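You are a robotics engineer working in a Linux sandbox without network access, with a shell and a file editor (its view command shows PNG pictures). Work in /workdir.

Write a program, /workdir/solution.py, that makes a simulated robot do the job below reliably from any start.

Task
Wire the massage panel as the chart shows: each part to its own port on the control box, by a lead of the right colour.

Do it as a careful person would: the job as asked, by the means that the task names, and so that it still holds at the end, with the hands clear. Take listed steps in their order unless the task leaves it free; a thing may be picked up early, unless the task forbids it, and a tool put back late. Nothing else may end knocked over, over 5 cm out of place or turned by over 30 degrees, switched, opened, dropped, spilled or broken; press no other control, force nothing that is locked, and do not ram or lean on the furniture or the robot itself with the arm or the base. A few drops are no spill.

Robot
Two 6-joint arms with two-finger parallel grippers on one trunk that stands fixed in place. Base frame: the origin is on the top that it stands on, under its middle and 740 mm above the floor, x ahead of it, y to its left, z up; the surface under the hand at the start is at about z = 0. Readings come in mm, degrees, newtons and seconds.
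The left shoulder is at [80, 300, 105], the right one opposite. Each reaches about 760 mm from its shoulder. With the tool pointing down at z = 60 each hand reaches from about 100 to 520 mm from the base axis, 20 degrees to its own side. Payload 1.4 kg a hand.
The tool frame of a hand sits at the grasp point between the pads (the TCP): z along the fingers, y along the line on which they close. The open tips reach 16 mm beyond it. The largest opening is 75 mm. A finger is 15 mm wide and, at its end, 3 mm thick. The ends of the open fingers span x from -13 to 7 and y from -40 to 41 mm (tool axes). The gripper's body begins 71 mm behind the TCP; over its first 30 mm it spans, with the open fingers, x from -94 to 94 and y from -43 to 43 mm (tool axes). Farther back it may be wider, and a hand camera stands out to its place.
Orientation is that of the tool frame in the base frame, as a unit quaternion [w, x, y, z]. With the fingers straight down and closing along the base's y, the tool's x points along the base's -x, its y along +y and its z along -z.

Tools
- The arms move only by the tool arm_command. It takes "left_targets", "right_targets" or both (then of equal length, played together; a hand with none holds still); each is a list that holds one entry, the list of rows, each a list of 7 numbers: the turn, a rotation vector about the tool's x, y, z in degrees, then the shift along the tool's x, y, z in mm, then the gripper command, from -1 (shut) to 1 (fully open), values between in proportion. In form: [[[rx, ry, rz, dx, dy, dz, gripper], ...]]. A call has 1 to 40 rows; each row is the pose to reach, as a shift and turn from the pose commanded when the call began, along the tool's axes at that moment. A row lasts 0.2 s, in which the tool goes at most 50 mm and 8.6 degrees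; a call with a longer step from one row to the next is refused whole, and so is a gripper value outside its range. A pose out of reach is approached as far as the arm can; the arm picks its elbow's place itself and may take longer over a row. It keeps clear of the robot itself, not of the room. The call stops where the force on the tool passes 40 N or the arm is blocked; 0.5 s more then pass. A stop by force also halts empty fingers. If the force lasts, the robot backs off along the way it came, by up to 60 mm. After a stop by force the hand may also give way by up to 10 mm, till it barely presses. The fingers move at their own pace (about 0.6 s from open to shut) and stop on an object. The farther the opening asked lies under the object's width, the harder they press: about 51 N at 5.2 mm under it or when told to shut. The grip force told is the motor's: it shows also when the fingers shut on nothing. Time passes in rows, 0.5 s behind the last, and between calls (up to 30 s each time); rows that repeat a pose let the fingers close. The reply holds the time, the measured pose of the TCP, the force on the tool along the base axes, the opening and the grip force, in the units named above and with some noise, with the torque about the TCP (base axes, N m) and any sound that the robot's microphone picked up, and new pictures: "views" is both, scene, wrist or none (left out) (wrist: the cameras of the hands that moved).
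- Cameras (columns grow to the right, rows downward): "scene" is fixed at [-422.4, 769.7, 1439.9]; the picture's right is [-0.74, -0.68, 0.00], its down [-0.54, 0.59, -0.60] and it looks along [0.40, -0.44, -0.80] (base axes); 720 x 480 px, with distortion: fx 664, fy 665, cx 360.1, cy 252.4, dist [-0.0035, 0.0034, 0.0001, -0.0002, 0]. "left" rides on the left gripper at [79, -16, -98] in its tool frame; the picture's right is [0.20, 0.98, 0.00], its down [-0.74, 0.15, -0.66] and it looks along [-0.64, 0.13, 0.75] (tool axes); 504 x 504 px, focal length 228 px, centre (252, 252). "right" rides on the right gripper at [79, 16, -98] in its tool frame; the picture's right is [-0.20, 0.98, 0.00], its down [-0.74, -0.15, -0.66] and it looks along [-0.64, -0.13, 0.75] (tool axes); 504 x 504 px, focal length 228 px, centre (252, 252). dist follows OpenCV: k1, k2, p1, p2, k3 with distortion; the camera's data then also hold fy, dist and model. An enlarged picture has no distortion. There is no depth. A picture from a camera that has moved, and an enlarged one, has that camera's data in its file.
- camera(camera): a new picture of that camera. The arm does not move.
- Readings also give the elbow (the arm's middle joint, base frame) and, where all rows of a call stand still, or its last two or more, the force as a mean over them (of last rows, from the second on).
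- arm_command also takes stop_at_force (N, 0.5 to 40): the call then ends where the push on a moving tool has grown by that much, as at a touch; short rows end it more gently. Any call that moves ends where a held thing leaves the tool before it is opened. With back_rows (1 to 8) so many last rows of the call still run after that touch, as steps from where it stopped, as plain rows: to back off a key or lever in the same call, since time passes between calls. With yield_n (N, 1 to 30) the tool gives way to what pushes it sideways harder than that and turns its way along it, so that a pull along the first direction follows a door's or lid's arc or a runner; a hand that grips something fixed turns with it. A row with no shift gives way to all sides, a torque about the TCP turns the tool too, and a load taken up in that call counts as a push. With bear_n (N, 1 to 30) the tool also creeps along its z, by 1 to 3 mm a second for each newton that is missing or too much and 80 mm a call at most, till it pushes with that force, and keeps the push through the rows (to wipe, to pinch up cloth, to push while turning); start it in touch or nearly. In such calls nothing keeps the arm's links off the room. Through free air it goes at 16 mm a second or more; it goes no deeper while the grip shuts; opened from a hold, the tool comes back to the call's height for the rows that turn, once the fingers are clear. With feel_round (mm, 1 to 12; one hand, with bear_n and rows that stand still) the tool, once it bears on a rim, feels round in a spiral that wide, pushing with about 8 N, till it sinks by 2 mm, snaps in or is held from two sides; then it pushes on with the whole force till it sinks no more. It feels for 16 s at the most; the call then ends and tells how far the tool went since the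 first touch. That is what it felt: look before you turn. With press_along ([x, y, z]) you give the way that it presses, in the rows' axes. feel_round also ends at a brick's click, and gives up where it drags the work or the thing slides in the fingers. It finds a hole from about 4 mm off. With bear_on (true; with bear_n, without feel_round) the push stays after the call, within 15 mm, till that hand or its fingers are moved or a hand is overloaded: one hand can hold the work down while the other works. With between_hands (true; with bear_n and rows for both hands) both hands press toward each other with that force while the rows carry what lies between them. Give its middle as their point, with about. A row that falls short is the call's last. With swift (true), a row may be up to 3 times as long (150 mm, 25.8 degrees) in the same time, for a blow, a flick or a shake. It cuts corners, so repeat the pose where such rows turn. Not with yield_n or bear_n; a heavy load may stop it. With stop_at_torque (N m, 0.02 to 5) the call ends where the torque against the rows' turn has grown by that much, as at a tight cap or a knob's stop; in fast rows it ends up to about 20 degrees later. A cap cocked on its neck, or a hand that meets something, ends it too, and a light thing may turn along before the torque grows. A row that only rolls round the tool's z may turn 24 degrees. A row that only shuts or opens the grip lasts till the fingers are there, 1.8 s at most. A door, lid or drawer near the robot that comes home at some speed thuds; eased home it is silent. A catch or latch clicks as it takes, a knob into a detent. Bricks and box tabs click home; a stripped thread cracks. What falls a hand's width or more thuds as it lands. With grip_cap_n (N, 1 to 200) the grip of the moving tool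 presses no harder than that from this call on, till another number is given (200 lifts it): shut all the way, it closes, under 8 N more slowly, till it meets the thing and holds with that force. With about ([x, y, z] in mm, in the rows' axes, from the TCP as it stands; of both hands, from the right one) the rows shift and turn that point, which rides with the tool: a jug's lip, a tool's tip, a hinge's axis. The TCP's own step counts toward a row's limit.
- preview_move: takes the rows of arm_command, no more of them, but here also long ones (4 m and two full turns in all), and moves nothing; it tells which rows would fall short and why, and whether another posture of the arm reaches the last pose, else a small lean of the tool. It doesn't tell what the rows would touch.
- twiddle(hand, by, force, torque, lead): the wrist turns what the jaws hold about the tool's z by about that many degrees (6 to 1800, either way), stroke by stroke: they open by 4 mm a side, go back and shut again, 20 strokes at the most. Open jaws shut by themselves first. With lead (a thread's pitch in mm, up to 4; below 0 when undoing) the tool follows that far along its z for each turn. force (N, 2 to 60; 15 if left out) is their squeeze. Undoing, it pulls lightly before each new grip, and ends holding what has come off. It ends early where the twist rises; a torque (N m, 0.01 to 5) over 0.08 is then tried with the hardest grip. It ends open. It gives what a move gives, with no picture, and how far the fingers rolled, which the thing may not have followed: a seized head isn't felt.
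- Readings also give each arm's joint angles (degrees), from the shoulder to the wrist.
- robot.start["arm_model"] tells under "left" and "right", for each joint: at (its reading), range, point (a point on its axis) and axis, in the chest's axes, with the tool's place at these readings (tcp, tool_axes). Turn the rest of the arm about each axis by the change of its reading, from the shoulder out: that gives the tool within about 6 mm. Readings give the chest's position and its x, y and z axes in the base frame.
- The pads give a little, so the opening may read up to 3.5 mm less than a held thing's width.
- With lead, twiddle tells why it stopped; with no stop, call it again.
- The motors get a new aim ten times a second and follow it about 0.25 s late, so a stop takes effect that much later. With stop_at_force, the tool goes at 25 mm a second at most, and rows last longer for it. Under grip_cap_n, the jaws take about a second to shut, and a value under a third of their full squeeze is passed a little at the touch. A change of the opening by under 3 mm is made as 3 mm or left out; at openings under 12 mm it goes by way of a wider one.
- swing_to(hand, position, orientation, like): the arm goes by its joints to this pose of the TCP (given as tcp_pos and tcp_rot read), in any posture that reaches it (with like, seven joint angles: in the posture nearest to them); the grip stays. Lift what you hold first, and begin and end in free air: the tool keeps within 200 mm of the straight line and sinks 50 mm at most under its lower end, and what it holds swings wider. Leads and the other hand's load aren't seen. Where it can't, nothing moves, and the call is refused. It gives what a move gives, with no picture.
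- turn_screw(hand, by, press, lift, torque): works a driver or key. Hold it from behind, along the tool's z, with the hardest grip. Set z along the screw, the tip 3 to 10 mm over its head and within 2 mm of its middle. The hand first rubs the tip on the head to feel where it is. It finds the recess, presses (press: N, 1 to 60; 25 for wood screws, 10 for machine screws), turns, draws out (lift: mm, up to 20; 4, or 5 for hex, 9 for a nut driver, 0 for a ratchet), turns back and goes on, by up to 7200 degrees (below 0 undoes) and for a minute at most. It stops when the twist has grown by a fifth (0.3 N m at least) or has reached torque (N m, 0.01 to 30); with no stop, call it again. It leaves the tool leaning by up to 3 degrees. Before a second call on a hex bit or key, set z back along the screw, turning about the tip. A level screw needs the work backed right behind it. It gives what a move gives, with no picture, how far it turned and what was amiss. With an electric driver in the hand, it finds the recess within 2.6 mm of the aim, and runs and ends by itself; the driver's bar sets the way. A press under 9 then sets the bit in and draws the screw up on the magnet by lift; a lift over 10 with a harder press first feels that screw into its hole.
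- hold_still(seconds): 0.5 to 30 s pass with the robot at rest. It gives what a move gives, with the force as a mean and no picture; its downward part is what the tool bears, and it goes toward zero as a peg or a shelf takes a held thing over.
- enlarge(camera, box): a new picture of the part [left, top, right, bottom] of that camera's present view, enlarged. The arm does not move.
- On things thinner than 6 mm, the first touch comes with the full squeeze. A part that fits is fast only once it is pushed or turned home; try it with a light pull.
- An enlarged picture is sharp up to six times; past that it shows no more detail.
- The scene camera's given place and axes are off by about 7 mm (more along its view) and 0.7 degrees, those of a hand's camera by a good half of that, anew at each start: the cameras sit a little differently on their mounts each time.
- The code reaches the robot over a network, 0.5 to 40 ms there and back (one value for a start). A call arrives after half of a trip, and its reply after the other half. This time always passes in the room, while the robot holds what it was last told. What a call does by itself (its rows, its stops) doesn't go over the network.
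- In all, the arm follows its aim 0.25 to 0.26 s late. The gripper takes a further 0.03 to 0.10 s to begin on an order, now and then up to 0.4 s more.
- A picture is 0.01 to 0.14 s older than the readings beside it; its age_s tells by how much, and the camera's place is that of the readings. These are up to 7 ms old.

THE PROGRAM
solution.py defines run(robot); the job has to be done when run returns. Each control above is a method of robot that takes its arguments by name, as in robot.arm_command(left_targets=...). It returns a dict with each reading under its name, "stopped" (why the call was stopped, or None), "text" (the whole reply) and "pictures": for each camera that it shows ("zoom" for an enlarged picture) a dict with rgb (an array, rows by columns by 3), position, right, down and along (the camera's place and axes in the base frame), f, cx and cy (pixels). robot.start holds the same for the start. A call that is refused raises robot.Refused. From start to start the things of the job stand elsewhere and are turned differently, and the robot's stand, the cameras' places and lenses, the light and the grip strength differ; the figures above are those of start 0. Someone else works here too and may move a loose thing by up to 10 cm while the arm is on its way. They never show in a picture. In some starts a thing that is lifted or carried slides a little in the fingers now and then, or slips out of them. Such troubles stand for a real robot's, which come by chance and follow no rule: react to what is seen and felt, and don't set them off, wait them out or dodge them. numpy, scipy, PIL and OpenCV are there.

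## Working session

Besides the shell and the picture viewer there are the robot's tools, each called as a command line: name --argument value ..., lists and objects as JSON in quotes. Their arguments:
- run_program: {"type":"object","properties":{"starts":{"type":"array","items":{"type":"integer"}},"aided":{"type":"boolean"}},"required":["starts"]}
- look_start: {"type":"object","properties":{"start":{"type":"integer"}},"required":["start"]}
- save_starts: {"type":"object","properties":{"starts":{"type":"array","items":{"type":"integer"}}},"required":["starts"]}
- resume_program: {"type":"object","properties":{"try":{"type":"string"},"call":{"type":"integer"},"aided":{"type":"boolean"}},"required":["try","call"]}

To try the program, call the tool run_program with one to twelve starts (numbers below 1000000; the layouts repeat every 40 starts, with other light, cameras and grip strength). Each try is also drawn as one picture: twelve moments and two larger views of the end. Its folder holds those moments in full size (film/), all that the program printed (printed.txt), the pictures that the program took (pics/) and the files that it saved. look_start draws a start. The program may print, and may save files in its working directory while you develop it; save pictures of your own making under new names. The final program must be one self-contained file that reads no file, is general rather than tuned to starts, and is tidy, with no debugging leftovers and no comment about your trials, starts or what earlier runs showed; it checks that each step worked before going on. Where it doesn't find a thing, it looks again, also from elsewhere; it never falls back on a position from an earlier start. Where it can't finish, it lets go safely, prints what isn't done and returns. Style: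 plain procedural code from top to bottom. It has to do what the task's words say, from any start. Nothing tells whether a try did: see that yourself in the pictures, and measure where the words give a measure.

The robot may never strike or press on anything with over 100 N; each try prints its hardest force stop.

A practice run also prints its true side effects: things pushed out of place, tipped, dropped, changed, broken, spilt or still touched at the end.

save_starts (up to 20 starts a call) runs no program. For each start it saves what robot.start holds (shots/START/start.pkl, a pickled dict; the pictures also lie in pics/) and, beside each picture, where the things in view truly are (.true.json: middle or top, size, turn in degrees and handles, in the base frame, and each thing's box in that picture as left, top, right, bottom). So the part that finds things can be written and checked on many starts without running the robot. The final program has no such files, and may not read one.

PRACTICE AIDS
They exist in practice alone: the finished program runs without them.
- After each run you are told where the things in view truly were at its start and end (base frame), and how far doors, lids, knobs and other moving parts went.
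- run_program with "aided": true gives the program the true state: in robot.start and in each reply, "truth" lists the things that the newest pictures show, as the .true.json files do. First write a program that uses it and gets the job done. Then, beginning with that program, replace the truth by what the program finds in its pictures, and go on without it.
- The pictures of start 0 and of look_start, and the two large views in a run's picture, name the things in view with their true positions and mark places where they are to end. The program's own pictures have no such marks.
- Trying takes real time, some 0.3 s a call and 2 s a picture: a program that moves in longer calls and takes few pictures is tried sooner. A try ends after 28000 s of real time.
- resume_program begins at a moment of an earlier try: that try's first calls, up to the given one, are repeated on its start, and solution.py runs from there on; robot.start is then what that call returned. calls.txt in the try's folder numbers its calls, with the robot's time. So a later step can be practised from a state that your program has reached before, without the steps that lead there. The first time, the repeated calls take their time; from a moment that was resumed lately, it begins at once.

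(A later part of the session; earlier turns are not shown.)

```bash
cd /workdir/src && sed -n 700,720p p4.py && cat p1.py
```

```text
             for name, (colour, port, socket) in WIRING.items()]
    job = SimpleNamespace(arms=arms, busy=arms[1], leads=leads, seated={}, missed=[], abandoned=[],
                          room=np.eye(4), first_seen=None)
    try:
        if not find_panel(job):
            raise RuntimeError("the panel was not found")
        job.arms = [arm for arm in arms if calibrate(job, arm)]
        if not job.arms:
            raise RuntimeError("neither hand could be located against the panel")
        follow_panel(job)
        wire(job)
    except (RuntimeError, robot.Refused) as trouble:
        print(f"Stopped: {trouble}.")
        set_gap(job.busy, OPEN_GAP)
    left = [lead.name for lead in unwired(job)]
    print(f"Not wired: {', '.join(left)}." if left else "All seven parts are wired.")
"""Wire the massage panel: each part to its own port on the control box.

Lengths are in mm and angles in degrees. Once the panel has been found, places are given in
its frame: the origin on the table under its middle, x away from the robot, z up. The panel
stands loose; if it shifts, the frame goes with it, and `job.room` tells where the table then is.
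"""
import re
from types import SimpleNamespace

import cv2
import numpy as np
from scipy.optimize import least_squares
from scipy.spatial.transform import Rotation

# The panel and its chart: lead colour, port on the box, socket on the part.
WIRING = {
    "BATT": ("yellow", (-25, 36), (-101, -40)),
    "HAND": ("blue", (-25, 0), (-101, 40)),
    "M1": ("grey", (11, 48), (80, 145)),
    "M2": ("grey", (11, 16), (80, -145)),
    "M3": ("grey", (11, -16), (-80, 145)),
    "HEAT": ("red", (-25, -36), (95, 0)),
    "M4": ("grey", (11, -48), (-80, -145)),
}
# The side of the panel (left 1, right -1) on which the search for a lead begins.
USUAL_SIDE = {"red": 1, "blue": -1}
# By the side it comes from, the turn of the second yellow plug that lets the slack fall clear of the sockets.
SLACK_TURN = {"left": -60, "right": -15}
PANEL_TOP, SOCKET_TOP, MOTOR_RADIUS = 10.0, 36.0, 23.0
SOCKETS = np.array([(*xy, SOCKET_TOP) for _, *ends in WIRING.values() for xy in ends])
MOTORS = [np.array([x, y, SOCKET_TOP]) for x in (-80, 80) for y in (-145, 145)]
# Rounded blocks as seen from above: middle, half length and width without the rounding, radius, top.
BLOCKS = [((-6, 0), (86, 143), 40, PANEL_TOP), ((-8, 0), (44, 66), 0, SOCKET_TOP),
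          *((middle, (20, 30), 0, SOCKET_TOP) for middle in ((89, 0), (-105, 40), (-105, -40))),
          *((motor[:2], (0, 0), MOTOR_RADIUS, SOCKET_TOP) for motor in MOTORS)]
CHART_FOOT, CHART_HALF_WIDTH = 150.0, 225.0

# The arms: link lengths, joint ranges, and the hand's shape in tool axes.
UPPER_ARM, FOREARM, ELBOW_BEND, WRIST_LINK = 264.0, 252.3, 13.77, 74.0
WRIST_TO_TCP = np.array([44.0, 0.0, 166.4])
# The elbow is kept well bent, as a stretched arm tells forces badly.
JOINT_LOW = np.array([-145, -88, 39, -88, -88, -118])
JOINT_HIGH = np.array([145, 118, 175, 88, 88, 118])
PAD = np.array([-2.5, 0.0, 10.5])
HAND_SHAPE = np.array([(x, side * y, z) for side in (-1, 1) for x, y, z in (
    (7, 20, -10), (-26, 20, -4), (-45, 25, -25), (-70, 30, -38), (-97, 35, -48), (7, 35, -50),
    (-94, 43, -71), (-30, 43, -71), (30, 43, -71), (86, 28, -97), (99, 28, -113),
    (86, 0, -97), (-97, 0, -60), (-85, 35, -190), (10, 35, -190))])
# Likely size of an arm's errors: joint zeros, place of its base, turn and shift of its camera.
ERROR_SPREAD = np.array([2, .4, .6, 3, 3, 3, 15, 15, 6, .4, .4, .4, 4, 4, 4])
# Heights of the pads: over the seated plugs, over the wired leads, with a whole lead hanging,
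# and with that lead over the wired ones.
LOW_HEIGHT, SAFE_HEIGHT, CARRY_HEIGHT, CROSSING_HEIGHT = 108.0, 210.0, 300.0, 400.0
OPEN_GAP, NARROW_GAP = 28.0, 19.0
# The hand's least tilt while it holds a plug upright.
LEAST_TILT = 17
UP = np.array([0.0, 0.0, 1.0])


# ---------------------------------------------------------------- geometry

def unit(v):
    return np.asarray(v, float) / np.linalg.norm(v)


def wrap(angle):
    return (angle + 180) % 360 - 180


def heading(azimuth):
    return np.array([np.cos(np.radians(azimuth)), np.sin(np.radians(azimuth)), 0.0])


def azimuth_of(v):
    return np.degrees(np.arctan2(v[1], v[0]))


def span(a, b):
    """Distance between two places as seen from above."""
    return np.hypot(a[0] - b[0], a[1] - b[1])


def at_height(point, z):
    return np.array([point[0], point[1], z], float)


def turn(axis, angle):
    """Rotation about the x (0), y (1) or z (2) axis."""
    i, j = (axis + 1) % 3, (axis + 2) % 3
    R = np.eye(3)
    R[i, i] = R[j, j] = np.cos(np.radians(angle))
    R[j, i] = np.sin(np.radians(angle))
    R[i, j] = -R[j, i]
    return R


def from_rotvec(v):
    return cv2.Rodrigues(np.radians(np.asarray(v, float)))[0]


def to_rotvec(R):
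    return Rotation.from_matrix(R).as_rotvec(degrees=True)


def pose(R, p):
    T = np.eye(4)
    T[:3, :3], T[:3, 3] = R, p
    return T


def invert(T):
    return pose(T[:3, :3].T, -T[:3, :3].T @ T[:3, 3])


def apply(T, points):
    return np.asarray(points, float) @ T[:3, :3].T + T[:3, 3]


def hand_pose(point, azimuth, tilt, held=PAD):
    """Tool pose that has the tool's point `held` at `point`.

    The fingers point down, the camera stands toward `azimuth`, and `tilt` lowers the camera.
    """
    R = turn(2, azimuth) @ turn(1, tilt) @ turn(0, 180)
    return pose(R, np.asarray(point, float) - R @ held)


def ground(points, border=0.0):
    """Height of the panel and its parts under the points, each part widened by `border`."""
    height = np.zeros(points.shape[:-1])
    for middle, half, radius, top in BLOCKS:
        outside = np.linalg.norm((abs(points[..., :2] - middle) - half).clip(0), axis=-1)
        height = np.where(outside <= radius + border, top, height)
    return height


def to_chart(job, points):
    """How far the points lie before or beside the chart, which leans back from its foot."""
    x, y, z = apply(invert(job.room), points).T
    return np.maximum(CHART_FOOT + .15 * z - x, abs(y) - CHART_HALF_WIDTH)


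def clearance(job, T):
    """Room between the hand, fingertips apart, and the panel, the seated plugs and the chart."""
    points = apply(T, HAND_SHAPE)
    height = ground(points, 6)
    for socket in job.seated:
        over_plug = np.linalg.norm(points[:, :2] - socket, axis=1) < 18
        height[over_plug & (HAND_SHAPE[:, 2] < -20)] = SOCKET_TOP + 28
    return min((points[:, 2] - height).min(), to_chart(job, points).min())


# ---------------------------------------------------------------- kinematics

def forward(q, side):
    swivel = turn(2, q[0])
    last = swivel @ turn(1, q[1] + q[2] + q[3])
    wrist = ([60, 300 * side, 105] + 20 * swivel[:, 0]
             + UPPER_ARM * swivel @ turn(1, q[1])[:, 2]
             + FOREARM * swivel @ turn(1, q[1] + q[2] - ELBOW_BEND)[:, 2]
             + WRIST_LINK * last[:, 2])
    R = last @ turn(0, -q[4]) @ turn(2, q[5])
    return pose(R, wrist + R @ WRIST_TO_TCP)


def inverse(T, side):
    """Joint angles for a tool pose; out of reach, the elbow comes out beyond its range."""
    wrist = T[:3, 3] - T[:3, :3] @ WRIST_TO_TCP - [60, 300 * side, 105]
    swivel = azimuth_of(wrist)
    R = turn(2, -swivel) @ T[:3, :3]
    pitch = np.degrees(np.arctan2(R[0, 2], R[2, 2])) % 360
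    yaw = np.degrees(np.arcsin(np.clip(R[1, 2], -1, 1)))
    roll = azimuth_of((turn(0, yaw) @ turn(1, -pitch) @ R)[:, 0])
    out = np.hypot(*wrist[:2]) - 20 - WRIST_LINK * np.sin(np.radians(pitch))
    up = wrist[2] - WRIST_LINK * np.cos(np.radians(pitch))
    cosine = (out ** 2 + up ** 2 - UPPER_ARM ** 2 - FOREARM ** 2) / (2 * UPPER_ARM * FOREARM)
    bend = np.arccos(np.clip(cosine, -1, 1))
    shoulder = np.degrees(np.arctan2(out, up) - np.arctan2(
        FOREARM * np.sin(bend), UPPER_ARM + FOREARM * np.cos(bend)))
    elbow = np.degrees(bend) + ELBOW_BEND
    return np.array([swivel, shoulder, elbow, pitch - shoulder - elbow, yaw, roll])


def read_joints(reply, name, side):
    a = reply[name + "_joint angles"]
    return np.array([-side * a[0], a[1], a[3], a[4], side * (a[5] - 90), -side * a[6]])


def true_pose(arm, joints, error):
    """Where the tool really is at these joint readings."""
    T = forward(joints + error[:6], arm.side)
    T[:3, 3] += error[6:9]
    return T


def joints_for(arm, T):
    """The joint readings at which the tool really is at T."""
    return inverse(pose(T[:3, :3], T[:3, 3] - arm.error[6:9]), arm.side) - arm.error[:6]


def reach(arm, T):
    """How many degrees the tightest joint has to spare at T."""
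    q = joints_for(arm, T)
    return min((q - JOINT_LOW).min(), (JOINT_HIGH - q).min())


def within_range(q):
    """The nearest joint angles that the arm may take; where it can't stretch so far, the hand keeps its turn."""
    bend = max(JOINT_LOW[2] - q[2], 0)
    return (q + bend * np.array([0, -.5, 1, -.5, 0, 0])).clip(JOINT_LOW, JOINT_HIGH)


def clear_of_shoulder(arm, T):
    """True if neither the camera nor the gripper comes too near the arm's own shoulder."""
    q = joints_for(arm, T)
    camera, pads = apply(forward(q, arm.side), [(87, -21 * arm.side, -80), PAD]) - [60, 300 * arm.side, 105]
    return np.linalg.norm(camera) > 82 + .5 * max(-camera[2], 0) and np.hypot(*pads[:2]) > 123 + .33 * abs(q[5])


def base_of(arm):
    return np.array([60, 300 * arm.side, 0]) + arm.error[6:9]


def faces_panel(arm):
    """True if the arm stands right in front of the panel, with no room to pass between them."""
    return abs(base_of(arm)[1]) < 150


def tool_now(arm):
    return true_pose(arm, read_joints(arm.reply, arm.name, arm.side), arm.error)


def eased_pose(arm, point, azimuth, tilt):
    """Like hand_pose, but leaned outward and turned back as far as the wrist needs."""
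    outward = unit((point - base_of(arm)) * [1, 1, 0])
    lean = 0.0
    for _ in range(60):
        R = from_rotvec(lean * np.cross(outward, UP)) @ hand_pose(point, azimuth, tilt)[:3, :3]
        T = pose(R, point - R @ PAD)
        q = joints_for(arm, T)
        if q[3] > JOINT_HIGH[3] - 1 or q[2] < JOINT_LOW[2] + 3:
            lean += 1.5
        elif abs(q[5]) > JOINT_HIGH[5] - 1:
            azimuth -= 1.5 * np.sign(wrap(azimuth - azimuth_of(-outward)))
        else:
            break
    return T


# ---------------------------------------------------------------- moving

def new_arm(robot, name):
    side = 1 if name == "left" else -1
    tool = forward(read_joints(robot.start, name, side), side)
    lens = robot.start["pictures"][name]
    return SimpleNamespace(robot=robot, name=name, side=side, reply=robot.start, aim=tool, grip=1.0,
                           lens=lens, mount=invert(tool) @ camera_pose(lens), error=np.zeros(15),
                           usual=np.zeros(15), views=[], fingertips=[], table=None, held=None,
                           clicked=False)


def reading(arm, what):
    return arm.reply[arm.name + "_" + what]


def forget_aim(arm):
    """Go on from where the tool has got to, instead of from where it was sent."""
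    arm.aim = forward(read_joints(arm.reply, arm.name, arm.side), arm.side)


def send_rows(arm, rows, **options):
    rows = [[float(v) for v in row] + [arm.grip] for row in rows]
    arm.reply = arm.robot.arm_command(**{arm.name + "_targets": [rows]}, **options)
    arm.clicked |= bool(re.search(r"heard:.*snap", arm.reply["text"]))


def move(arm, *poses, step=30.0, **options):
    """Take the tool through the poses, by at most `step` a row, or as near to each as it gets."""
    start, path = arm.aim, []
    for index, T in enumerate(poses):
        goal = forward(within_range(joints_for(arm, T)), arm.side)
        change = invert(start) @ goal
        spin, shift = to_rotvec(change[:3, :3]), change[:3, 3]
        count = int(max(np.linalg.norm(shift) / step, np.linalg.norm(spin) / 8)) + 1
        path += [(index, start @ pose(from_rotvec(spin * k / count), shift * k / count))
                 for k in range(1, count + 1)]
        start = goal
    for first in range(0, len(path), 20):
        changes = [invert(arm.aim) @ T for _, T in path[first:first + 20]]
        send_rows(arm, [[*to_rotvec(D[:3, :3]), *D[:3, 3]] for D in changes], **options)
        arm.aim = arm.aim @ changes[-1]
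        if arm.reply["stopped"]:
            forget_aim(arm)
            raise RuntimeError(arm.reply["stopped"])
        short_row = re.search(r"out of reach\D*(\d+)", arm.reply["text"])
        if short_row:
            forget_aim(arm)
            missed = path[first + int(short_row[1]) - 1][0]
            return move(arm, *poses[missed + 1:], step=step, **options)


def settle(arm, T, tolerance=1.0, step=15.0):
    """Bring the tool to T where little holds it back, making up for the give of the joints."""
    for _ in range(3):
        forget_aim(arm)
        move(arm, T, step=step)
        if np.linalg.norm(tool_now(arm)[:3, 3] - T[:3, 3]) < tolerance:
            break


def set_gap(arm, gap):
    arm.grip = 2 * gap / 75 - 1
    send_rows(arm, [[0] * 6] * 2, grip_cap_n=200)


def squeeze(arm, force=200):
    arm.grip = -1.0
    send_rows(arm, [[0] * 6] * 3, grip_cap_n=force)


def stance(arm):
    """Where the pads are now, with the hand's azimuth and tilt."""
    T = tool_now(arm)
    azimuth = azimuth_of(np.cross(UP, T[:3, 1]))
    return apply(T, PAD), azimuth, -np.degrees(np.arcsin(T[2, 0]))


def twist(arm, point, azimuth):
    """How far the hand is turned from the middle of the wrist's range."""
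    return wrap(azimuth - azimuth_of(base_of(arm) - point))


def between(arm, start, goal, share):
    """A stance on the way from one to another, turning the way that the wrist allows."""
    point = start[0] + share * (goal[0] - start[0])
    turned = (1 - share) * twist(arm, *start[:2]) + share * twist(arm, *goal[:2])
    return point, azimuth_of(base_of(arm) - point) + turned, start[2] + share * (goal[2] - start[2])


def glide(arm, *stances, step=35.0):
    """Move through (point, azimuth, tilt) stances in straight lines."""
    forget_aim(arm)
    here, poses = stance(arm), []
    for goal in stances:
        turned = max(abs(twist(arm, *goal[:2]) - twist(arm, *here[:2])), abs(goal[2] - here[2]))
        count = int(max(np.linalg.norm(goal[0] - here[0]) / (.9 * step), turned / 6)) + 1
        poses += [eased_pose(arm, *between(arm, here, goal, k / count)) for k in range(1, count + 1)]
        here = goal
    move(arm, *poses, step=step)


def rise(arm, height, step):
    point, azimuth, tilt = stance(arm)
    glide(arm, (point + height * UP, azimuth, tilt), step=step)


def travel(arm, goal, height=SAFE_HEIGHT, step=35.0):
    """Go up, across and down to a stance."""
    glide(arm, *[(at_height(point, max(point[2], height)), azimuth, tilt)
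                 for point, azimuth, tilt in (stance(arm), goal)], goal, step=step)


def park(arm):
    outward = 30 * arm.side + arm.error[0]
    point = base_of(arm) + 270 * heading(outward) + 230 * UP
    if np.linalg.norm(stance(arm)[0] - point) > 30:
        travel(arm, (point, 180 + outward, 15))


def take_turn(job, arm):
    """Get the other arm out of the way."""
    if job.busy is not arm:
        park(job.busy)
        job.busy = arm
```

```bash
cd /workdir/src && cat p2.py
```

```text
# ---------------------------------------------------------------- pictures

def camera_pose(data):
    u, _, v = np.linalg.svd(np.stack([data["right"], data["down"], data["along"]], axis=1))
    return pose(u @ v, data["position"])


def true_mount(arm, error):
    return pose(from_rotvec(error[9:12]) @ arm.mount[:3, :3], arm.mount[:3, 3] + error[12:15])


def take_picture(arm, around=None, zoom=1.0):
    """A picture of the hand's camera, enlarged around a point if one is given."""
    if around is None:
        data = arm.robot.camera(camera=arm.name)["pictures"][arm.name]
    else:
        size = arm.lens["rgb"].shape[0]
        x, y, z = apply(invert(tool_now(arm) @ true_mount(arm, arm.error)), around)
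        middle = np.array([arm.lens["cx"], arm.lens["cy"]]) + arm.lens["f"] * np.array([x, y]) / z
        width = int(size / zoom)
        left, top = (int(v) for v in np.clip(middle - width / 2, 0, size - width))
        box = [left, top, left + width, top + width]
        data = arm.robot.enlarge(camera=arm.name, box=box)["pictures"]["zoom"]
    joints = inverse(camera_pose(data) @ invert(arm.mount), arm.side)
    tool = true_pose(arm, joints, arm.error)
    return SimpleNamespace(rgb=np.asarray(data["rgb"], np.float32), f=data["f"], joints=joints,
                           centre=np.array([data["cx"], data["cy"]]) - .5, tool=tool,
                           camera=tool @ true_mount(arm, arm.error))


def project(picture, points, camera=None):
    p = apply(invert(picture.camera if camera is None else camera), points)
    return picture.centre + picture.f * p[..., :2] / np.maximum(p[..., 2:], 1e-3)


def on_level(picture, pixels, z):
    """The places at height z that the pixels show."""
    xy = (np.asarray(pixels, float) - picture.centre) / picture.f
    rays = np.concatenate([xy, np.ones_like(xy[..., :1])], axis=-1) @ picture.camera[:3, :3].T
    eye = picture.camera[:3, 3]
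    return eye + rays * (z - eye[2]) / np.minimum(rays[..., 2:], -1e-3)


def sample(picture, image, points):
    pixels = project(picture, points).astype(np.float32).clip(-9, 9999)
    return cv2.remap(image, pixels, None, cv2.INTER_LINEAR, borderMode=cv2.BORDER_REPLICATE)


def top_view(picture, corner, size, grain):
    """The picture as seen from above on the level of `corner`; rows run along x."""
    x, y = np.mgrid[0:size[0]:grain, 0:size[1]:grain]
    pixels = project(picture, np.stack([x, y, 0 * x], axis=-1) + corner).astype(np.float32)
    return cv2.remap(picture.rgb, pixels.clip(-9, 9999), None, cv2.INTER_CUBIC)


def features(picture, blur):
    """Per pixel, the log of the brightness, of red over blue, and of green over the other two."""
    smooth = cv2.GaussianBlur(picture.rgb, (0, 0), blur)
    red, green, blue = np.log(smooth + 8).transpose(2, 0, 1)
    return np.dstack([np.log(smooth.max(axis=2) + 8), red - blue, green - (red + blue) / 2])


def climb(score, start, spread, rounds=12, tries=250):
    """The best parameters near `start`, by sampling ever closer around the best ones."""
    noise = np.random.default_rng(0).standard_normal((rounds, tries, len(start)))
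    middle, shape = np.array(start, float), np.diag(np.array(spread, float))
    for draws in noise:
        guesses = middle + draws @ shape.T
        best = guesses[np.argsort(-score(guesses))[:tries // 8]]
        away = best - middle
        shape = np.linalg.cholesky(.8 * away.T @ away / len(best) + .2 * shape @ shape.T)
        middle = best.mean(axis=0)
    return middle, score(middle[None])[0]


def stance_for(place, azimuth, tilt, held):
    """The stance that has the tool's point `held` at `place`."""
    return apply(hand_pose(place, azimuth, tilt, held), PAD), azimuth, tilt


def viewing(arm, target, distance, azimuth, tilt, past=(40, 0, 25)):
    """The stance in which the camera sees the target beyond the tool's point `past`."""
    eye = arm.mount[:3, 3]
    return stance_for(target, azimuth, tilt, eye + distance * unit(past - eye))


# ---------------------------------------------------------------- panel and calibration

def find_holes(picture, middle, size):
    """Places of the empty sockets around `middle`: dark holes in a ring on white."""
    grain, half = .5, 21
    corner = at_height(np.asarray(middle[:2]) - np.asarray(size) / 2, SOCKET_TOP)
    view = top_view(picture, corner, size, grain)
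    offsets = np.mgrid[-half:half + 1, -half:half + 1]
    out = np.hypot(*offsets) * grain
    pattern = (1 - (out < 2.6) - .5 * (abs(out - 7.5) < 1)).astype(np.float32)
    match = cv2.matchTemplate(view.min(axis=2), cv2.GaussianBlur(pattern, (0, 0), 1.5),
                              cv2.TM_CCOEFF_NORMED)
    bright, holes = view.max(axis=2), []
    for peak in np.argwhere((match == cv2.dilate(match, np.ones((15, 15)))) & (match > .6)):
        centre = peak + float(half)
        for _ in range(4):
            patch = cv2.getRectSubPix(bright, out.shape, (centre[1], centre[0]))
            white = np.median(patch[abs(out - 5.1) < .6])
            weight = np.clip(.8 * white - patch, 0, None) * (out < 4.6)
            centre += (offsets * weight).sum(axis=(1, 2)) / (weight.sum() + 1e-6)
        if patch[half, half] < .75 * white and np.percentile(patch[abs(out - 4.8) < .4], 8) > .7 * white:
            holes.append(corner + [*(centre * grain), 0])
    return np.array(holes).reshape(-1, 3)


def find_ring(picture, socket):
    """Where the picture shows a socket, by the ring around it, which may be partly hidden."""
    image = np.log(cv2.GaussianBlur(picture.rgb.min(axis=2), (0, 0), 1.5) + 8)
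    spokes = np.array([heading(azimuth) for azimuth in range(0, 360, 6)])
    centre = socket
    for width, grain in ((9, .4), (.6, .1)):
        centres = centre + np.pad(np.mgrid[-width:width:grain, -width:width:grain].reshape(2, -1).T,
                                  ((0, 0), (0, 1)))
        inner, first, second, outer = (sample(picture, image, centres[:, None] + radius * spokes)
                                       for radius in (6.25, 7.1, 8.3, 9.15))
        edges = np.minimum(inner - first, outer - second).clip(0)
        scores = (edges / (edges + .2)).mean(axis=1)
        centre = centres[scores.argmax()]
    note('   ring',centre-socket,scores.max())
    return centre if scores.max() > .15 else socket


def find_motor(picture, motor):
    """Where the picture shows a motor, by the rim of its white top on the side away from the camera."""
    image = np.log(cv2.GaussianBlur(picture.rgb.min(axis=2), (0, 0), 1.5) + 8)
    away = azimuth_of(motor - picture.camera[:3, 3])
    spokes = np.array([heading(away + swing) for swing in range(-90, 91, 6)])
    centre = motor
    for width, grain in ((24, 1), (1.5, .25)):
        centres = centre + np.pad(np.mgrid[-width:width:grain, -width:width:grain].reshape(2, -1).T,
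                                  ((0, 0), (0, 1)))
        inner, outer = (sample(picture, image, centres[:, None] + (MOTOR_RADIUS + out) * spokes)
                        for out in (-1.2, 1.2))
        scores = np.tanh(2 * (inner - outer)).mean(axis=1)
        centre = centres[scores.argmax()]
    note('   rim',centre-motor,scores.max())
    return centre if scores.max() > .3 else motor


def white_rims():
    """Points around the panel's white blocks and their outward normals, as complex numbers."""
    rims = []
    for middle, half, radius, _ in BLOCKS[1:]:
        for way in np.exp(1j * np.radians(np.arange(5, 360, 10))):
            if radius:
                rims.append((complex(*middle) + radius * way, way))
            else:
                across, along = abs(way.real), abs(way.imag)
                normal = np.sign(way.real) if across > along else 1j * np.sign(way.imag)
                rims.append((complex(*middle) + complex(half[0] * way.real, half[1] * way.imag)
                             / max(across, along), normal))
    return np.array(rims).T


def find_panel_shift(picture):
    """How far the panel has been shifted and turned, by the outlines of its white blocks, and the fit."""
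    rims, normals = white_rims()
    eye = complex(*picture.camera[:2, 3])

    def score(x, image, slack):
        turned = np.exp(1j * np.radians(x[:, 2:]))
        points, outward = x[:, :1] + 1j * x[:, 1:2] + turned * rims, turned * normals
        z = np.where(((eye - points) / outward).real > 0, PANEL_TOP + 2, SOCKET_TOP)
        inner, outer = (sample(picture, image, np.stack([p.real, p.imag, z], axis=-1))
                        for p in (points - slack * outward, points + slack * outward))
        return np.tanh(2 * (inner - outer)).mean(axis=1)

    coarse, fine = (np.log(cv2.GaussianBlur(picture.rgb.min(axis=2), (0, 0), blur) + 8) for blur in (2.5, .7))
    guesses = np.mgrid[-112:113:8., -112:113:8., -42:43:6.].reshape(3, -1).T
    best = guesses[score(guesses, coarse, 8).argmax()]
    best, _ = climb(lambda x: score(x, coarse, 4), best, [5, 5, 3], 8)
    return climb(lambda x: score(x, fine, 1.5), best, [2, 2, 1], 8)


def camera_from_sockets(picture, holes):
    """The camera's pose in the panel's frame and the number of sockets that agree on it."""
    if len(holes) < 5:
        return None, 0
    seen, known = holes[:, 0] + 1j * holes[:, 1], SOCKETS[:, 0] + 1j * SOCKETS[:, 1]
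    a, b, c, d = np.indices((len(seen), len(seen), len(known), len(known))).reshape(4, -1)
    with np.errstate(all="ignore"):
        scale = (seen[a] - seen[b]) / (known[c] - known[d])
    fits = (a < b) & (abs(scale - 1) < .25) & (abs(known[c] - known[d]) > 50)
    placed = seen[a[fits], None] + scale[fits, None] * (known - known[c[fits], None])
    misses = abs(placed[:, :, None] - seen)
    pixels, best = project(picture, holes), (None, 0)
    for guess in np.argsort(-np.exp(-(misses.min(axis=2) / 5) ** 2).sum(axis=1))[:4]:
        used, partner = misses[guess].min(axis=1) < 6, misses[guess].argmin(axis=1)
        start = picture.camera[:3, 3] + (SOCKETS - holes[partner])[used].mean(axis=0)
        x = np.zeros(6)

        def camera(x):
            return pose(from_rotvec(x[:3]) @ picture.camera[:3, :3], start + x[3:])

        def residual(x):
            off = project(picture, SOCKETS[used], camera(x)) - pixels[partner[used]]
            return np.r_[off.ravel() / .2, x[:3] / 3, x[3:] / 15]

        for limit in (6, 3, 1):
            if used.sum() >= 4:
                x = least_squares(residual, x, loss="soft_l1").x
                off = np.linalg.norm(project(picture, SOCKETS, camera(x))[:, None] - pixels, axis=2)
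                used, partner = off.min(axis=1) < limit, off.argmin(axis=1)
        if used.sum() > best[1]:
            best = camera(x), used.sum()
    return best


def fit_errors(arm):
    """Fit the arm's errors to all its views of the panel and of its own fingertips."""
    def residual(error):
        parts, mount = [(error - arm.usual) / ERROR_SPREAD], true_mount(arm, error)
        for joints, camera in arm.views:
            off = invert(camera) @ true_pose(arm, joints, error) @ mount
            parts += [(apply(off, 170 * UP) - 170 * UP) / .6, to_rotvec(off[:3, :3]) / .25]
        for point, ray in arm.fingertips:
            p = apply(invert(mount), point)
            parts.append((p[:2] - ray * p[2]) / .15)
        return np.concatenate(parts)

    arm.error = least_squares(residual, arm.error, loss="soft_l1", x_scale=ERROR_SPREAD).x


def learn_from_panel(arm):
    picture = take_picture(arm)
    camera, count = camera_from_sockets(picture, find_holes(picture, (0, 0), (320, 420)))
    if count >= 7:
        arm.views.append((picture.joints, camera))
        fit_errors(arm)


def learn_from_fingertips(arm):
    """Find the fingertips in the picture, each opening serving as the other's background."""
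    shots, found, offsets = [], [], []
    for gap in (50, 20):
        set_gap(arm, gap)
        picture = take_picture(arm, apply(tool_now(arm), PAD), 3)
        shots.append((reading(arm, "finger_gap"), picture,
                      cv2.GaussianBlur(picture.rgb.max(axis=2), (0, 0), 1)))
    for (gap, picture, image), (_, _, behind) in zip(shots, shots[::-1]):
        for side in (-1, 1):
            tip = np.array([4.3, side * (gap / 2 + 1.6), 16])
            expected, below = project(picture, apply(picture.tool, [tip, tip - 10 * UP]))
            near = np.hypot(*(np.indices(image.shape)[::-1] - expected[:, None, None])) < 50
            changed = near & (image < .8 * behind)
            if changed.sum() < 150:
                return False
            finger = changed & (image < .5 * (behind + np.median(image[changed])))
            finger = cv2.morphologyEx(finger.astype(np.uint8), cv2.MORPH_OPEN, np.ones((3, 3)))
            _, labels, stats, _ = cv2.connectedComponentsWithStats(finger)
            if len(stats) < 2:
                return False
            pixels = np.argwhere(labels == 1 + stats[1:, 4].argmax())[:, ::-1]
            along = unit(expected - below)
            depth = pixels @ along
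            end = pixels[depth > depth.max() - 4].mean(axis=0)
            end += along * (depth.max() - end @ along)
            found.append((tip, (end - picture.centre) / picture.f))
            offsets.append(end - expected)
    if np.ptp(offsets, axis=0).max() > 14:
        return False
    arm.fingertips = found
    arm.table = np.median(features(picture, 2)[:len(image) // 2], axis=(0, 1))
    fit_errors(arm)
    return True


def find_panel(job):
    """Look over the table for the pattern of sockets, and make the panel's frame the world's."""
    for arm, x, y in ((arm, x, y) for x in (390, 300) for y in (80, 380) for arm in job.arms):
        take_turn(job, arm)
        target = np.array([x, y * arm.side, SOCKET_TOP])
        azimuth = azimuth_of(base_of(arm) - target)
        travel(arm, viewing(arm, target, 270, azimuth, 15))
        picture = take_picture(arm)
        camera, count = camera_from_sockets(picture, find_holes(picture, target, (500, 600)))
        if count >= 8:
            shift = -apply(picture.camera @ invert(camera), SOCKET_TOP * UP)[:2]
            for each in job.arms:
                each.usual[6:8] = each.error[6:8] = shift
            arm.views.append((picture.joints, camera))
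            fit_errors(arm)
            return True
    return False


def calibrate(job, arm):
    """Learn an arm's errors by looking at the panel from several sides."""
    base = base_of(arm)
    if span(base, (0, 0)) > 600:
        return False
    take_turn(job, arm)
    target = 30 * unit(base) + SOCKET_TOP * UP
    for swing, tilt, distance in ((0, 10, 240), (-55, 30, 230), (-100, 10, 210), (-50, -5, 190),
                                  (10, 30, 220), (55, 0, 200), (100, 20, 220)):
        azimuth = azimuth_of(base) + swing
        travel(arm, viewing(arm, target, distance, azimuth, tilt), 130)
        learn_from_panel(arm)
    for x, y in ((-150, 290), (-60, 290), (-210, 60), (-210, 200), (0, 330)):
        table = np.array([x, y * np.sign(base[1]), 0])
        azimuth = azimuth_of(base - table)
        travel(arm, viewing(arm, table, 260, azimuth, -10, PAD), 130)
        if learn_from_fingertips(arm):
            return len(arm.views) >= 3
    return False
```

```bash
cd /workdir/src && cat p3.py; cat mk; cat final.py; cat n.sh
```

```text
# ---------------------------------------------------------------- seeing plugs

# A plug's place is the middle of its body (24 mm long, 12 mm square); its axis points to the pin.
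BODY_HALF, RELIEF_END = 12.0, -20.0
PINS = {"grey": (10, 2.75), "red": (10, 2.75), "yellow": (10, 2.75), "blue": (14, 1.75)}
# Body colours against the table's, as log ratios: red to blue, green to the other two.
TINTS = {"grey": (-.1, -.02), "red": (1.05, -.48), "yellow": (1.3, .48), "blue": (-1, -.08)}
GOOD_FIT = .55


def nose(colour):
    """From the middle of a plug's body to the end of its pin."""
    return BODY_HALF + PINS[colour][0]


def plug_axis(azimuth, pitch):
    a, p = np.radians(azimuth), np.radians(pitch)
    return np.stack([np.cos(p) * np.cos(a), np.cos(p) * np.sin(a), -np.sin(p)], axis=-1)


def plug_outline(colour):
    """Points on a plug's outline. Each row: along the axis, across it, in depth, outward along
    the picture of the axis, whether it is on the body's side, the outward normal, and a weight,
    which is below zero where there must be no edge."""
    tip, pin = nose(colour), PINS[colour][1]
    rows = [(tip, u * pin, .6 * pin, 0, 0, 0, 1, 1.5) for u in (-.3, 0, .3)]
    rows += [(-10, u, -4, -2, 0, 0, -1, 1) for u in (-4, -2, 0, 2, 4)]
    rows += [(RELIEF_END, u, -2.3, 0, 0, 0, -1, 1) for u in (-1, 0, 1)]
    for side in (-1, 1):
        rows += [(s, 0, 0, 0, side, side, 0, 1) for s in np.linspace(-9, 9, 7)]
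        rows += [(s, side * pin, 0, 0, 0, side, 0, 1) for s in np.linspace(15.5, tip - 2.5, 4)]
        rows += [(s, side * (5.25 + s / 7.3), 0, 0, 0, side, 0, .7) for s in (-15.5, -17, -18.5)]
        rows += [(s, side * 1.75, 0, 0, 0, side, 0, .5) for s in (-22, -25)]
        rows += [(10, side * u, 4, 2, 0, 0, 1, 1.5) for u in (3.6, 4.3)]
        rows += [(10, 0, 4, k, side, side, 0, -1.5) for k in (4, 6)]
    return np.array(rows, float).T


def plug_scores(picture, image, colour, centres, axes, slack, rolls=0):
    """How well each guess at a plug fits the picture: edges along its outline, and its colours."""
    def normed(v):
        return v / (np.linalg.norm(v, axis=-1, keepdims=True) + 1e-9)

    def dot(a, b):
        return (a * b).sum(axis=-1, keepdims=True)

    def look(points):
        return sample(picture, image, points)

    def place(*terms):
        return sum(np.atleast_2d(amount)[..., None] * way[:, None] for amount, way in terms)

    sight = normed(centres - picture.camera[:3, 3])
    across = normed(np.cross(axes, sight))
    along = np.cross(sight, across)
    deep = np.cross(across, axes)
    deep *= np.where(dot(deep, along) < 0, -1, 1)
    skew = np.arccos(abs(dot(normed(np.cross(UP, axes)), across)).clip(0, 1)) + np.radians(rolls)
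    half_width = 2 + 4 * (abs(np.cos(skew)) + abs(np.sin(skew)))
    s, u, t, k, on_side, out_u, out_k, weight = plug_outline(colour)
    from_behind = (dot(sight, axes) > 0) & (out_k < 0) & (abs(u) < 3)
    t = np.where(from_behind, np.where(s == RELIEF_END, 1.75, 3.4), t)
    edge = centres[:, None] + place((s, axes), (u + on_side * half_width, across), (t, deep), (k, along))

    def contrast(step):
        return np.linalg.norm((look(edge + step) - look(edge - step)) * [1, 2.5, 2.5], axis=-1)

    sharp = (contrast(slack * place((out_u, across), (out_k, along)))
             - .6 * contrast(slack * place((out_k, across), (out_u, along)))).clip(0)
    sharp /= sharp + .2
    groups = (on_side < 0, on_side > 0, s >= 10, (s < 0) & (on_side == 0))
    weakest = np.min([sharp[:, group & (weight > 0)].mean(axis=1) for group in groups], axis=0)

    body = look(centres[:, None] + place((np.repeat([-8, -4, 0, 4, 8], 2), axes), ([-2.5, 2.5] * 5, across)))
    relief = look(centres[:, None] + place(([-16.5, -18], axes), ([-1, -1], deep)))
    tint = np.array(TINTS[colour])
    off_colour = np.linalg.norm(body[..., 1:] - tint, axis=-1) / (.07 + .45 * np.linalg.norm(tint))
    pin = look(centres[:, None] + place(([16, 17.5, 19], axes)))
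    over_relief = [np.clip(part[..., 0].mean(axis=1) - relief[..., 0].mean(axis=1), -.6, .7)
                   for part in (body, pin)]
    return (.7 * sharp @ weight / weight.sum() + .4 * weakest + .15 * sum(over_relief)
            - .3 * (np.linalg.norm(pin[:, 1:, 1:], axis=-1) - .15).clip(0, .6).mean(axis=1)
            - .25 * np.minimum(off_colour ** 2, 2).mean(axis=1) - .4 * body[..., 0].std(axis=1))


def resting_height(centres, azimuth, pitch, roll):
    """Height of the body's middle when a plug rests there with its pin pitched down."""
    p, r = np.radians(pitch), np.radians(roll)
    tips = centres + 20 * plug_axis(azimuth, pitch)
    return np.maximum(ground(centres) + 6 * (abs(np.cos(r)) + abs(np.sin(r))) * np.cos(p) + 9 * abs(np.sin(p)),
                      ground(tips) + 21 * np.sin(p) + 2.5 * np.cos(p))


def discord(earlier, centres, axes):
    """How badly guesses at a plug agree with an earlier sight of it, which tells little of depth."""
    ray, axis = unit(earlier.centre - earlier.eye), plug_axis(earlier.azimuth, earlier.pitch)
    off = centres - earlier.centre
    return (3 * np.log1p((np.cross(off, ray) ** 2).sum(axis=1) / 3.5 ** 2) + (off @ ray / 12) ** 2
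            + (axes @ unit(np.cross(ray, axis)) / .06) ** 2 + ((axes - axis) ** 2).sum(axis=1) / .4 ** 2)


def fit_lying_plug(picture, image, colour, centre, azimuth, pitch, roll=0, earlier=None):
    """Refine a guess. A plug most likely rests on something, lies flat and isn't seen end on."""
    eye = picture.camera[:3, 3]
    sight = (centre - eye) / (eye - centre)[2]

    def placed(x):
        return centre + x[:, :3] * [1, 1, 0] - x[:, 2:3] * sight, plug_axis(x[:, 3], x[:, 4])

    def score(x):
        centres, axes = placed(x)
        afloat = centres[:, 2] - resting_height(centres, x[:, 3], x[:, 4], roll)
        doubt = (np.log1p((afloat / 2) ** 2) + (np.minimum(afloat, 0) / 5) ** 2 + roll / 45
                 + 2 - 2 * np.exp(-(x[:, 4] / (8 + roll / 6)) ** 2) + 40 * (abs(axes @ unit(sight)) - .65).clip(0)
                 + (discord(earlier, centres, axes) if earlier else ((x[:, 4] - pitch) / 15) ** 2))
        return plug_scores(picture, image, colour, centres, axes, .9, roll) - .015 * doubt

    x, fit = climb(score, [0, 0, 0, azimuth, pitch], [1.2, 1.2, 5 if earlier else 2.4, 5, 6])
    return SimpleNamespace(colour=colour, centre=placed(x[None])[0][0], azimuth=x[3] % 360,
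                           pitch=x[4], roll=roll, fit=fit, eye=eye)


def blurred_views(arm, picture, place):
    """The picture's features against the table's, for a coarse and for a fine fit at that place."""
    per_mm = picture.f / np.linalg.norm(picture.camera[:3, 3] - place)
    return [features(picture, max(mm * per_mm, .5)) - arm.table for mm in (1.2, .6)]


def find_again(arm, picture, earlier):
    """The best fit of a plug close to where an earlier picture showed it, on a face or on an edge."""
    coarse, fine = blurred_views(arm, picture, earlier.centre)
    shifts = np.arange(-15, 16, 1.5)
    centres = earlier.centre + np.array([(x, y, 0) for x in shifts for y in shifts])
    plugs = []
    for pitch in (0, 12, 25, 40, 55):
        guesses = []
        for azimuth in earlier.azimuth + np.arange(-32, 33, 8):
            axes = np.tile(plug_axis(azimuth, pitch), (len(centres), 1))
            doubt = discord(earlier, earlier.centre[None], axes[:1])[0]
            scores = plug_scores(picture, coarse, earlier.colour, centres, axes, 1.6) - .005 * doubt
            guesses.append((scores.max(), centres[scores.argmax()], azimuth))
        _, centre, azimuth = max(guesses, key=lambda guess: guess[0])
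        for roll in (0, 45):
            height = resting_height(centre[None], azimuth, pitch, roll)[0]
            guess = on_level(picture, project(picture, centre), height)
            plugs.append(fit_lying_plug(picture, fine, earlier.colour, guess, azimuth, pitch, roll, earlier))
    return max(plugs, key=lambda plug: plug.fit)


def behind_hand(arm, picture, points):
    """Which of the points are hidden by the fingers or lie outside the picture."""
    hidden = np.zeros(picture.rgb.shape[:2], np.uint8)
    half = reading(arm, "finger_gap") / 2
    for side in (-1, 1):
        finger = [(x, side * (half + y), z) for x, y, z in (
            (7, 0, 16), (7, 3, 16), (-8, 0, 16), (-8, 3, 16), (7, 30, -45), (7, 0, -70),
            (7, 30, -70), (-97, 0, -48), (-97, 30, -48))]
        corners = project(picture, apply(picture.tool, finger)).astype(np.int32)
        cv2.fillConvexPoly(hidden, cv2.convexHull(corners), 1)
    pixels = project(picture, points).astype(np.float32).clip(-9, 9999).reshape(-1, 1, 2)
    return cv2.remap(hidden, pixels, None, cv2.INTER_NEAREST, borderValue=1).ravel() > 0


def find_plugs(job, arm, picture, colour, middle, radius, pitches):
    """The plugs of a colour that lie around `middle`, found from their black strain reliefs."""
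    corner = at_height(np.asarray(middle[:2]) - radius, 15.0)
    view = np.log(top_view(picture, corner, (2 * radius, 2 * radius), 1).max(axis=2).clip(0) + 8)
    disc = cv2.getStructuringElement(cv2.MORPH_ELLIPSE, (13, 13))
    view = cv2.GaussianBlur(view, (0, 0), 1.3)
    spots = cv2.morphologyEx(view, cv2.MORPH_CLOSE, disc) - view
    peaks = np.argwhere((spots == cv2.dilate(spots, np.ones((7, 7)))) & (spots > .2))
    places = corner + np.pad(peaks[np.argsort(-spots[tuple(peaks.T)])], ((0, 0), (0, 1)))
    places = places[to_chart(job, places) > 2]
    if not len(places):
        return []
    places = places[~behind_hand(arm, picture, places)][:80]

    coarse, fine = blurred_views(arm, picture, middle)
    azimuths, pitch, length = (a.ravel() for a in np.meshgrid(np.arange(0, 360, 7.5), pitches, [15.5, 18]))
    axes, guesses = plug_axis(azimuths, pitch), []
    for place in places:
        pixel = project(picture, place)
        floor = ground(on_level(picture, pixel, ground(place) + 8))
        centres = on_level(picture, pixel, floor + 6 + .55 * pitch[:, None]) + length[:, None] * axes
        scores = plug_scores(picture, coarse, colour, centres, axes, 1.6)
        best = scores.argmax()
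        guesses.append((scores[best], centres[best], azimuths[best], pitch[best]))
    guesses = [guess for guess in sorted(guesses, key=lambda guess: -guess[0])[:8] if guess[0] > .25]
    plugs = sorted((fit_lying_plug(picture, fine, colour, *guess[1:]) for guess in guesses),
                   key=lambda plug: -plug.fit)
    return [plug for i, plug in enumerate(plugs)
            if plug.fit > GOOD_FIT and not behind_hand(arm, picture, plug.centre)[0]
            and all(span(plug.centre, better.centre) > 14 for better in plugs[:i])]


def held_axis(angle):
    """A held plug's axis in tool axes; `angle` runs from the fingers toward the camera."""
    a = np.radians(angle)
    return np.stack([np.sin(a), 0 * a, np.cos(a)], axis=-1)


def held_plug(colour, angle, ahead, fit=0.0):
    """A plug in the fingers whose middle is `ahead` of the pads', with its tip in tool axes."""
    tip = PAD + (ahead + nose(colour)) * held_axis(angle) - .5 * held_axis(angle + 90)
    return SimpleNamespace(colour=colour, angle=angle, ahead=ahead, fit=fit, tip=tip)


def fit_held_plug(arm, picture, colour, angle, at_wall):
    """How the plug sits in the fingers, from the edges that run across it.

    Its angle is likely to be near the given one; at a wall, which hides the pin, it has to be.
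    """
    eye = true_mount(arm, arm.error)[:3, 3]
    image = features(picture, .3 * picture.f / np.linalg.norm(PAD - eye)) - arm.table
    ahead, angles = (a.ravel() for a in np.meshgrid(np.arange(-8, 18, .2), np.arange(-10., 112)))
    axes, near = held_axis(angles), held_axis(angles + 90)
    centres = PAD + ahead[:, None] * axes - .5 * near
    away = (((centres - eye) * axes).sum(axis=1) > 0)[:, None]
    onward = np.cross([0, 1, 0], unit(PAD - eye))

    def look(along, toward_eye, across, shift=0.0):
        points = centres + along * axes + toward_eye * near + shift * onward
        return sample(picture, image, apply(picture.tool, points[:, None] + np.outer(across, [0, 1, 0])))

    def step(along, toward_eye, across, shift=0.0):
        return look(along, toward_eye, across, shift + .5) - look(along, toward_eye, across, shift - .5)

    def edge(change):
        size = np.linalg.norm(change * [1, 2.5, 2.5], axis=-1)
        return (size / (size + .25)).mean(axis=1)

    def brighter(change):
        return (change[..., 0] / (abs(change[..., 0]) + .25)).mean(axis=1)

    radius, facing = PINS[colour][1], np.where(away, 1, -1)
    body = np.concatenate([look(s, 6, [-2, 2]) for s in (-9, -5, 0, 5, 9)], axis=1)
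    relief = np.concatenate([look(s, 3, [0]) for s in (-15.5, -17, -18.5)], axis=1)
    tint = np.array(TINTS[colour])
    off_colour = np.linalg.norm(body[..., 1:] - tint, axis=-1) / (.12 + .6 * np.linalg.norm(tint))
    tip = step(nose(colour) - .3, .5 * radius * facing, np.array([-.35, 0, .35]) * radius)
    fit = (.7 * edge(tip) * (not at_wall)
           + .5 * edge(step(10, 4 * facing, [-3.7, 3.7], 2))
           + .5 * edge(np.where(away[..., None], step(10, 4, [-2, 0, 2], 2), step(12, radius, [-1, 0, 1])))
           - .5 * edge(look(10, 4, [-2, 0, 2], 1) - look(7, 4, [-2, 0, 2], 1))
           + brighter(np.where(away[..., None], step(-12, 3.6, [-1, 0, 1]), step(-10, 4, [-1, 0, 1], -2)))
           - .6 * brighter(step(RELIEF_END + .3, np.where(away, 1.75, 2.5), [-.6, 0, .6]))
           + .5 * np.clip(np.median(body[..., 0], axis=1) - relief[..., 0].max(axis=1), -1, .7)
           - .5 * np.minimum(off_colour ** 2, 2).mean(axis=1))
    surprise = (angles - angle) ** 2
    best = np.argmax(fit - (surprise / 2500 if at_wall else np.minimum(surprise / 900, .15)))
    return held_plug(colour, angles[best], ahead[best], fit[best])


def find_pin_offset(picture, held):
    """How far the held plug's pin stands to the side of the middle between the fingers."""
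    image, radius = features(picture, 1), PINS[held.colour][1]
    offsets = np.arange(-1.5, 1.6, .1)
    pin = held.tip - np.outer(np.linspace(2.5, PINS[held.colour][0] - 3, 5), held_axis(held.angle))

    def edge(across):
        inner, outer = (sample(picture, image, apply(picture.tool, pin + np.outer(offsets + y, [0, 1, 0])[:, None]))
                        for y in (across - .35, across + .35))
        size = np.linalg.norm(inner - outer, axis=-1)
        return (size / (size + .15)).mean(axis=1)

    left, right = edge(-radius), edge(radius)
    return offsets[np.argmax(left + right + np.minimum(left, right) - (offsets / 5) ** 2)]


def holding(arm):
    return 8.5 < reading(arm, "finger_gap") < 17


def see_held_plug(arm, angle, at_wall=False):
    if not holding(arm):
        raise RuntimeError("the plug is not in the fingers")
    picture = take_picture(arm, apply(tool_now(arm), PAD + 5 * held_axis(angle)), 3.6)
    held = fit_held_plug(arm, picture, arm.held.colour, angle, at_wall)
    held.tip[1] = 0 if at_wall else find_pin_offset(picture, held)
    return held


def measure_plug(arm):
    """Measure how the plug sits in the fingers, lifting the hand where something hides it.

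    An earlier measurement stands unless a good view tells otherwise.
    """
    likely, arm.held.fit = arm.held.angle, min(arm.held.fit, 1.75)
    for lift in (0, 15, 15):
        if lift:
            rise(arm, lift, 10)
        arm.held = max(arm.held, see_held_plug(arm, likely), key=lambda held: held.fit)
        if arm.held.fit > 1.85:
            break
    if arm.held.fit < 1.4:
        raise RuntimeError("the plug is not to be seen in the fingers")
    if not (-6.5 < arm.held.ahead < 14 and arm.held.angle < 109):
        raise RuntimeError("the plug sits badly in the fingers")
#!/bin/bash
# mk [peek 0/1] [run call]
cd /workdir/src; cat p1.py p2.py p3.py p4.py dbg.py > ../solution.py
echo "PEEKING=${1:-0}" >> ../solution.py
if [ -n "$2" ]; then echo "RESUME=('$2',$3)"; else echo "RESUME=None"; fi >> ../solution.py
echo "LIMIT=${LIMIT:-4}" >> ../solution.py
python3 -m py_compile ../solution.py
echo "UNPLUG='${UNPLUG:-}'.split()" >> ../solution.py
echo "UPTO='${UPTO:-}'" >> ../solution.py
import re
s=''.join(open(f'/workdir/src/p{i}.py').read() for i in (1,2,3,4))
s='\n'.join(l for l in s.split('\n') if not re.match(r'\s*(note\(|peek\(|checkpoint\(|if FORCE\()',l))
s=re.sub(r'\n+# -----','\n\n\n# -----',s).rstrip()+'\n'
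open('/workdir/solution.py','w').write(s); compile(s,'solution.py','exec'); print(len(s.split('\n')),'lines; longest',max(map(len,s.split('\n'))))
#!/bin/bash
# n.sh RUN [from to]: short notes
awk -v a=${2:-0} -v b=${3:-99999} '$1>=a && $1<=b' /workdir/runs/$1/notes.txt | grep -v ' ring \| push \| plans \| probe \| fitting \|held {' | sed 's/centre=//g; s/azimuth/az/g; s/the \(left\|right\) tool//; s/stopped in row//' | cut -c1-200
```

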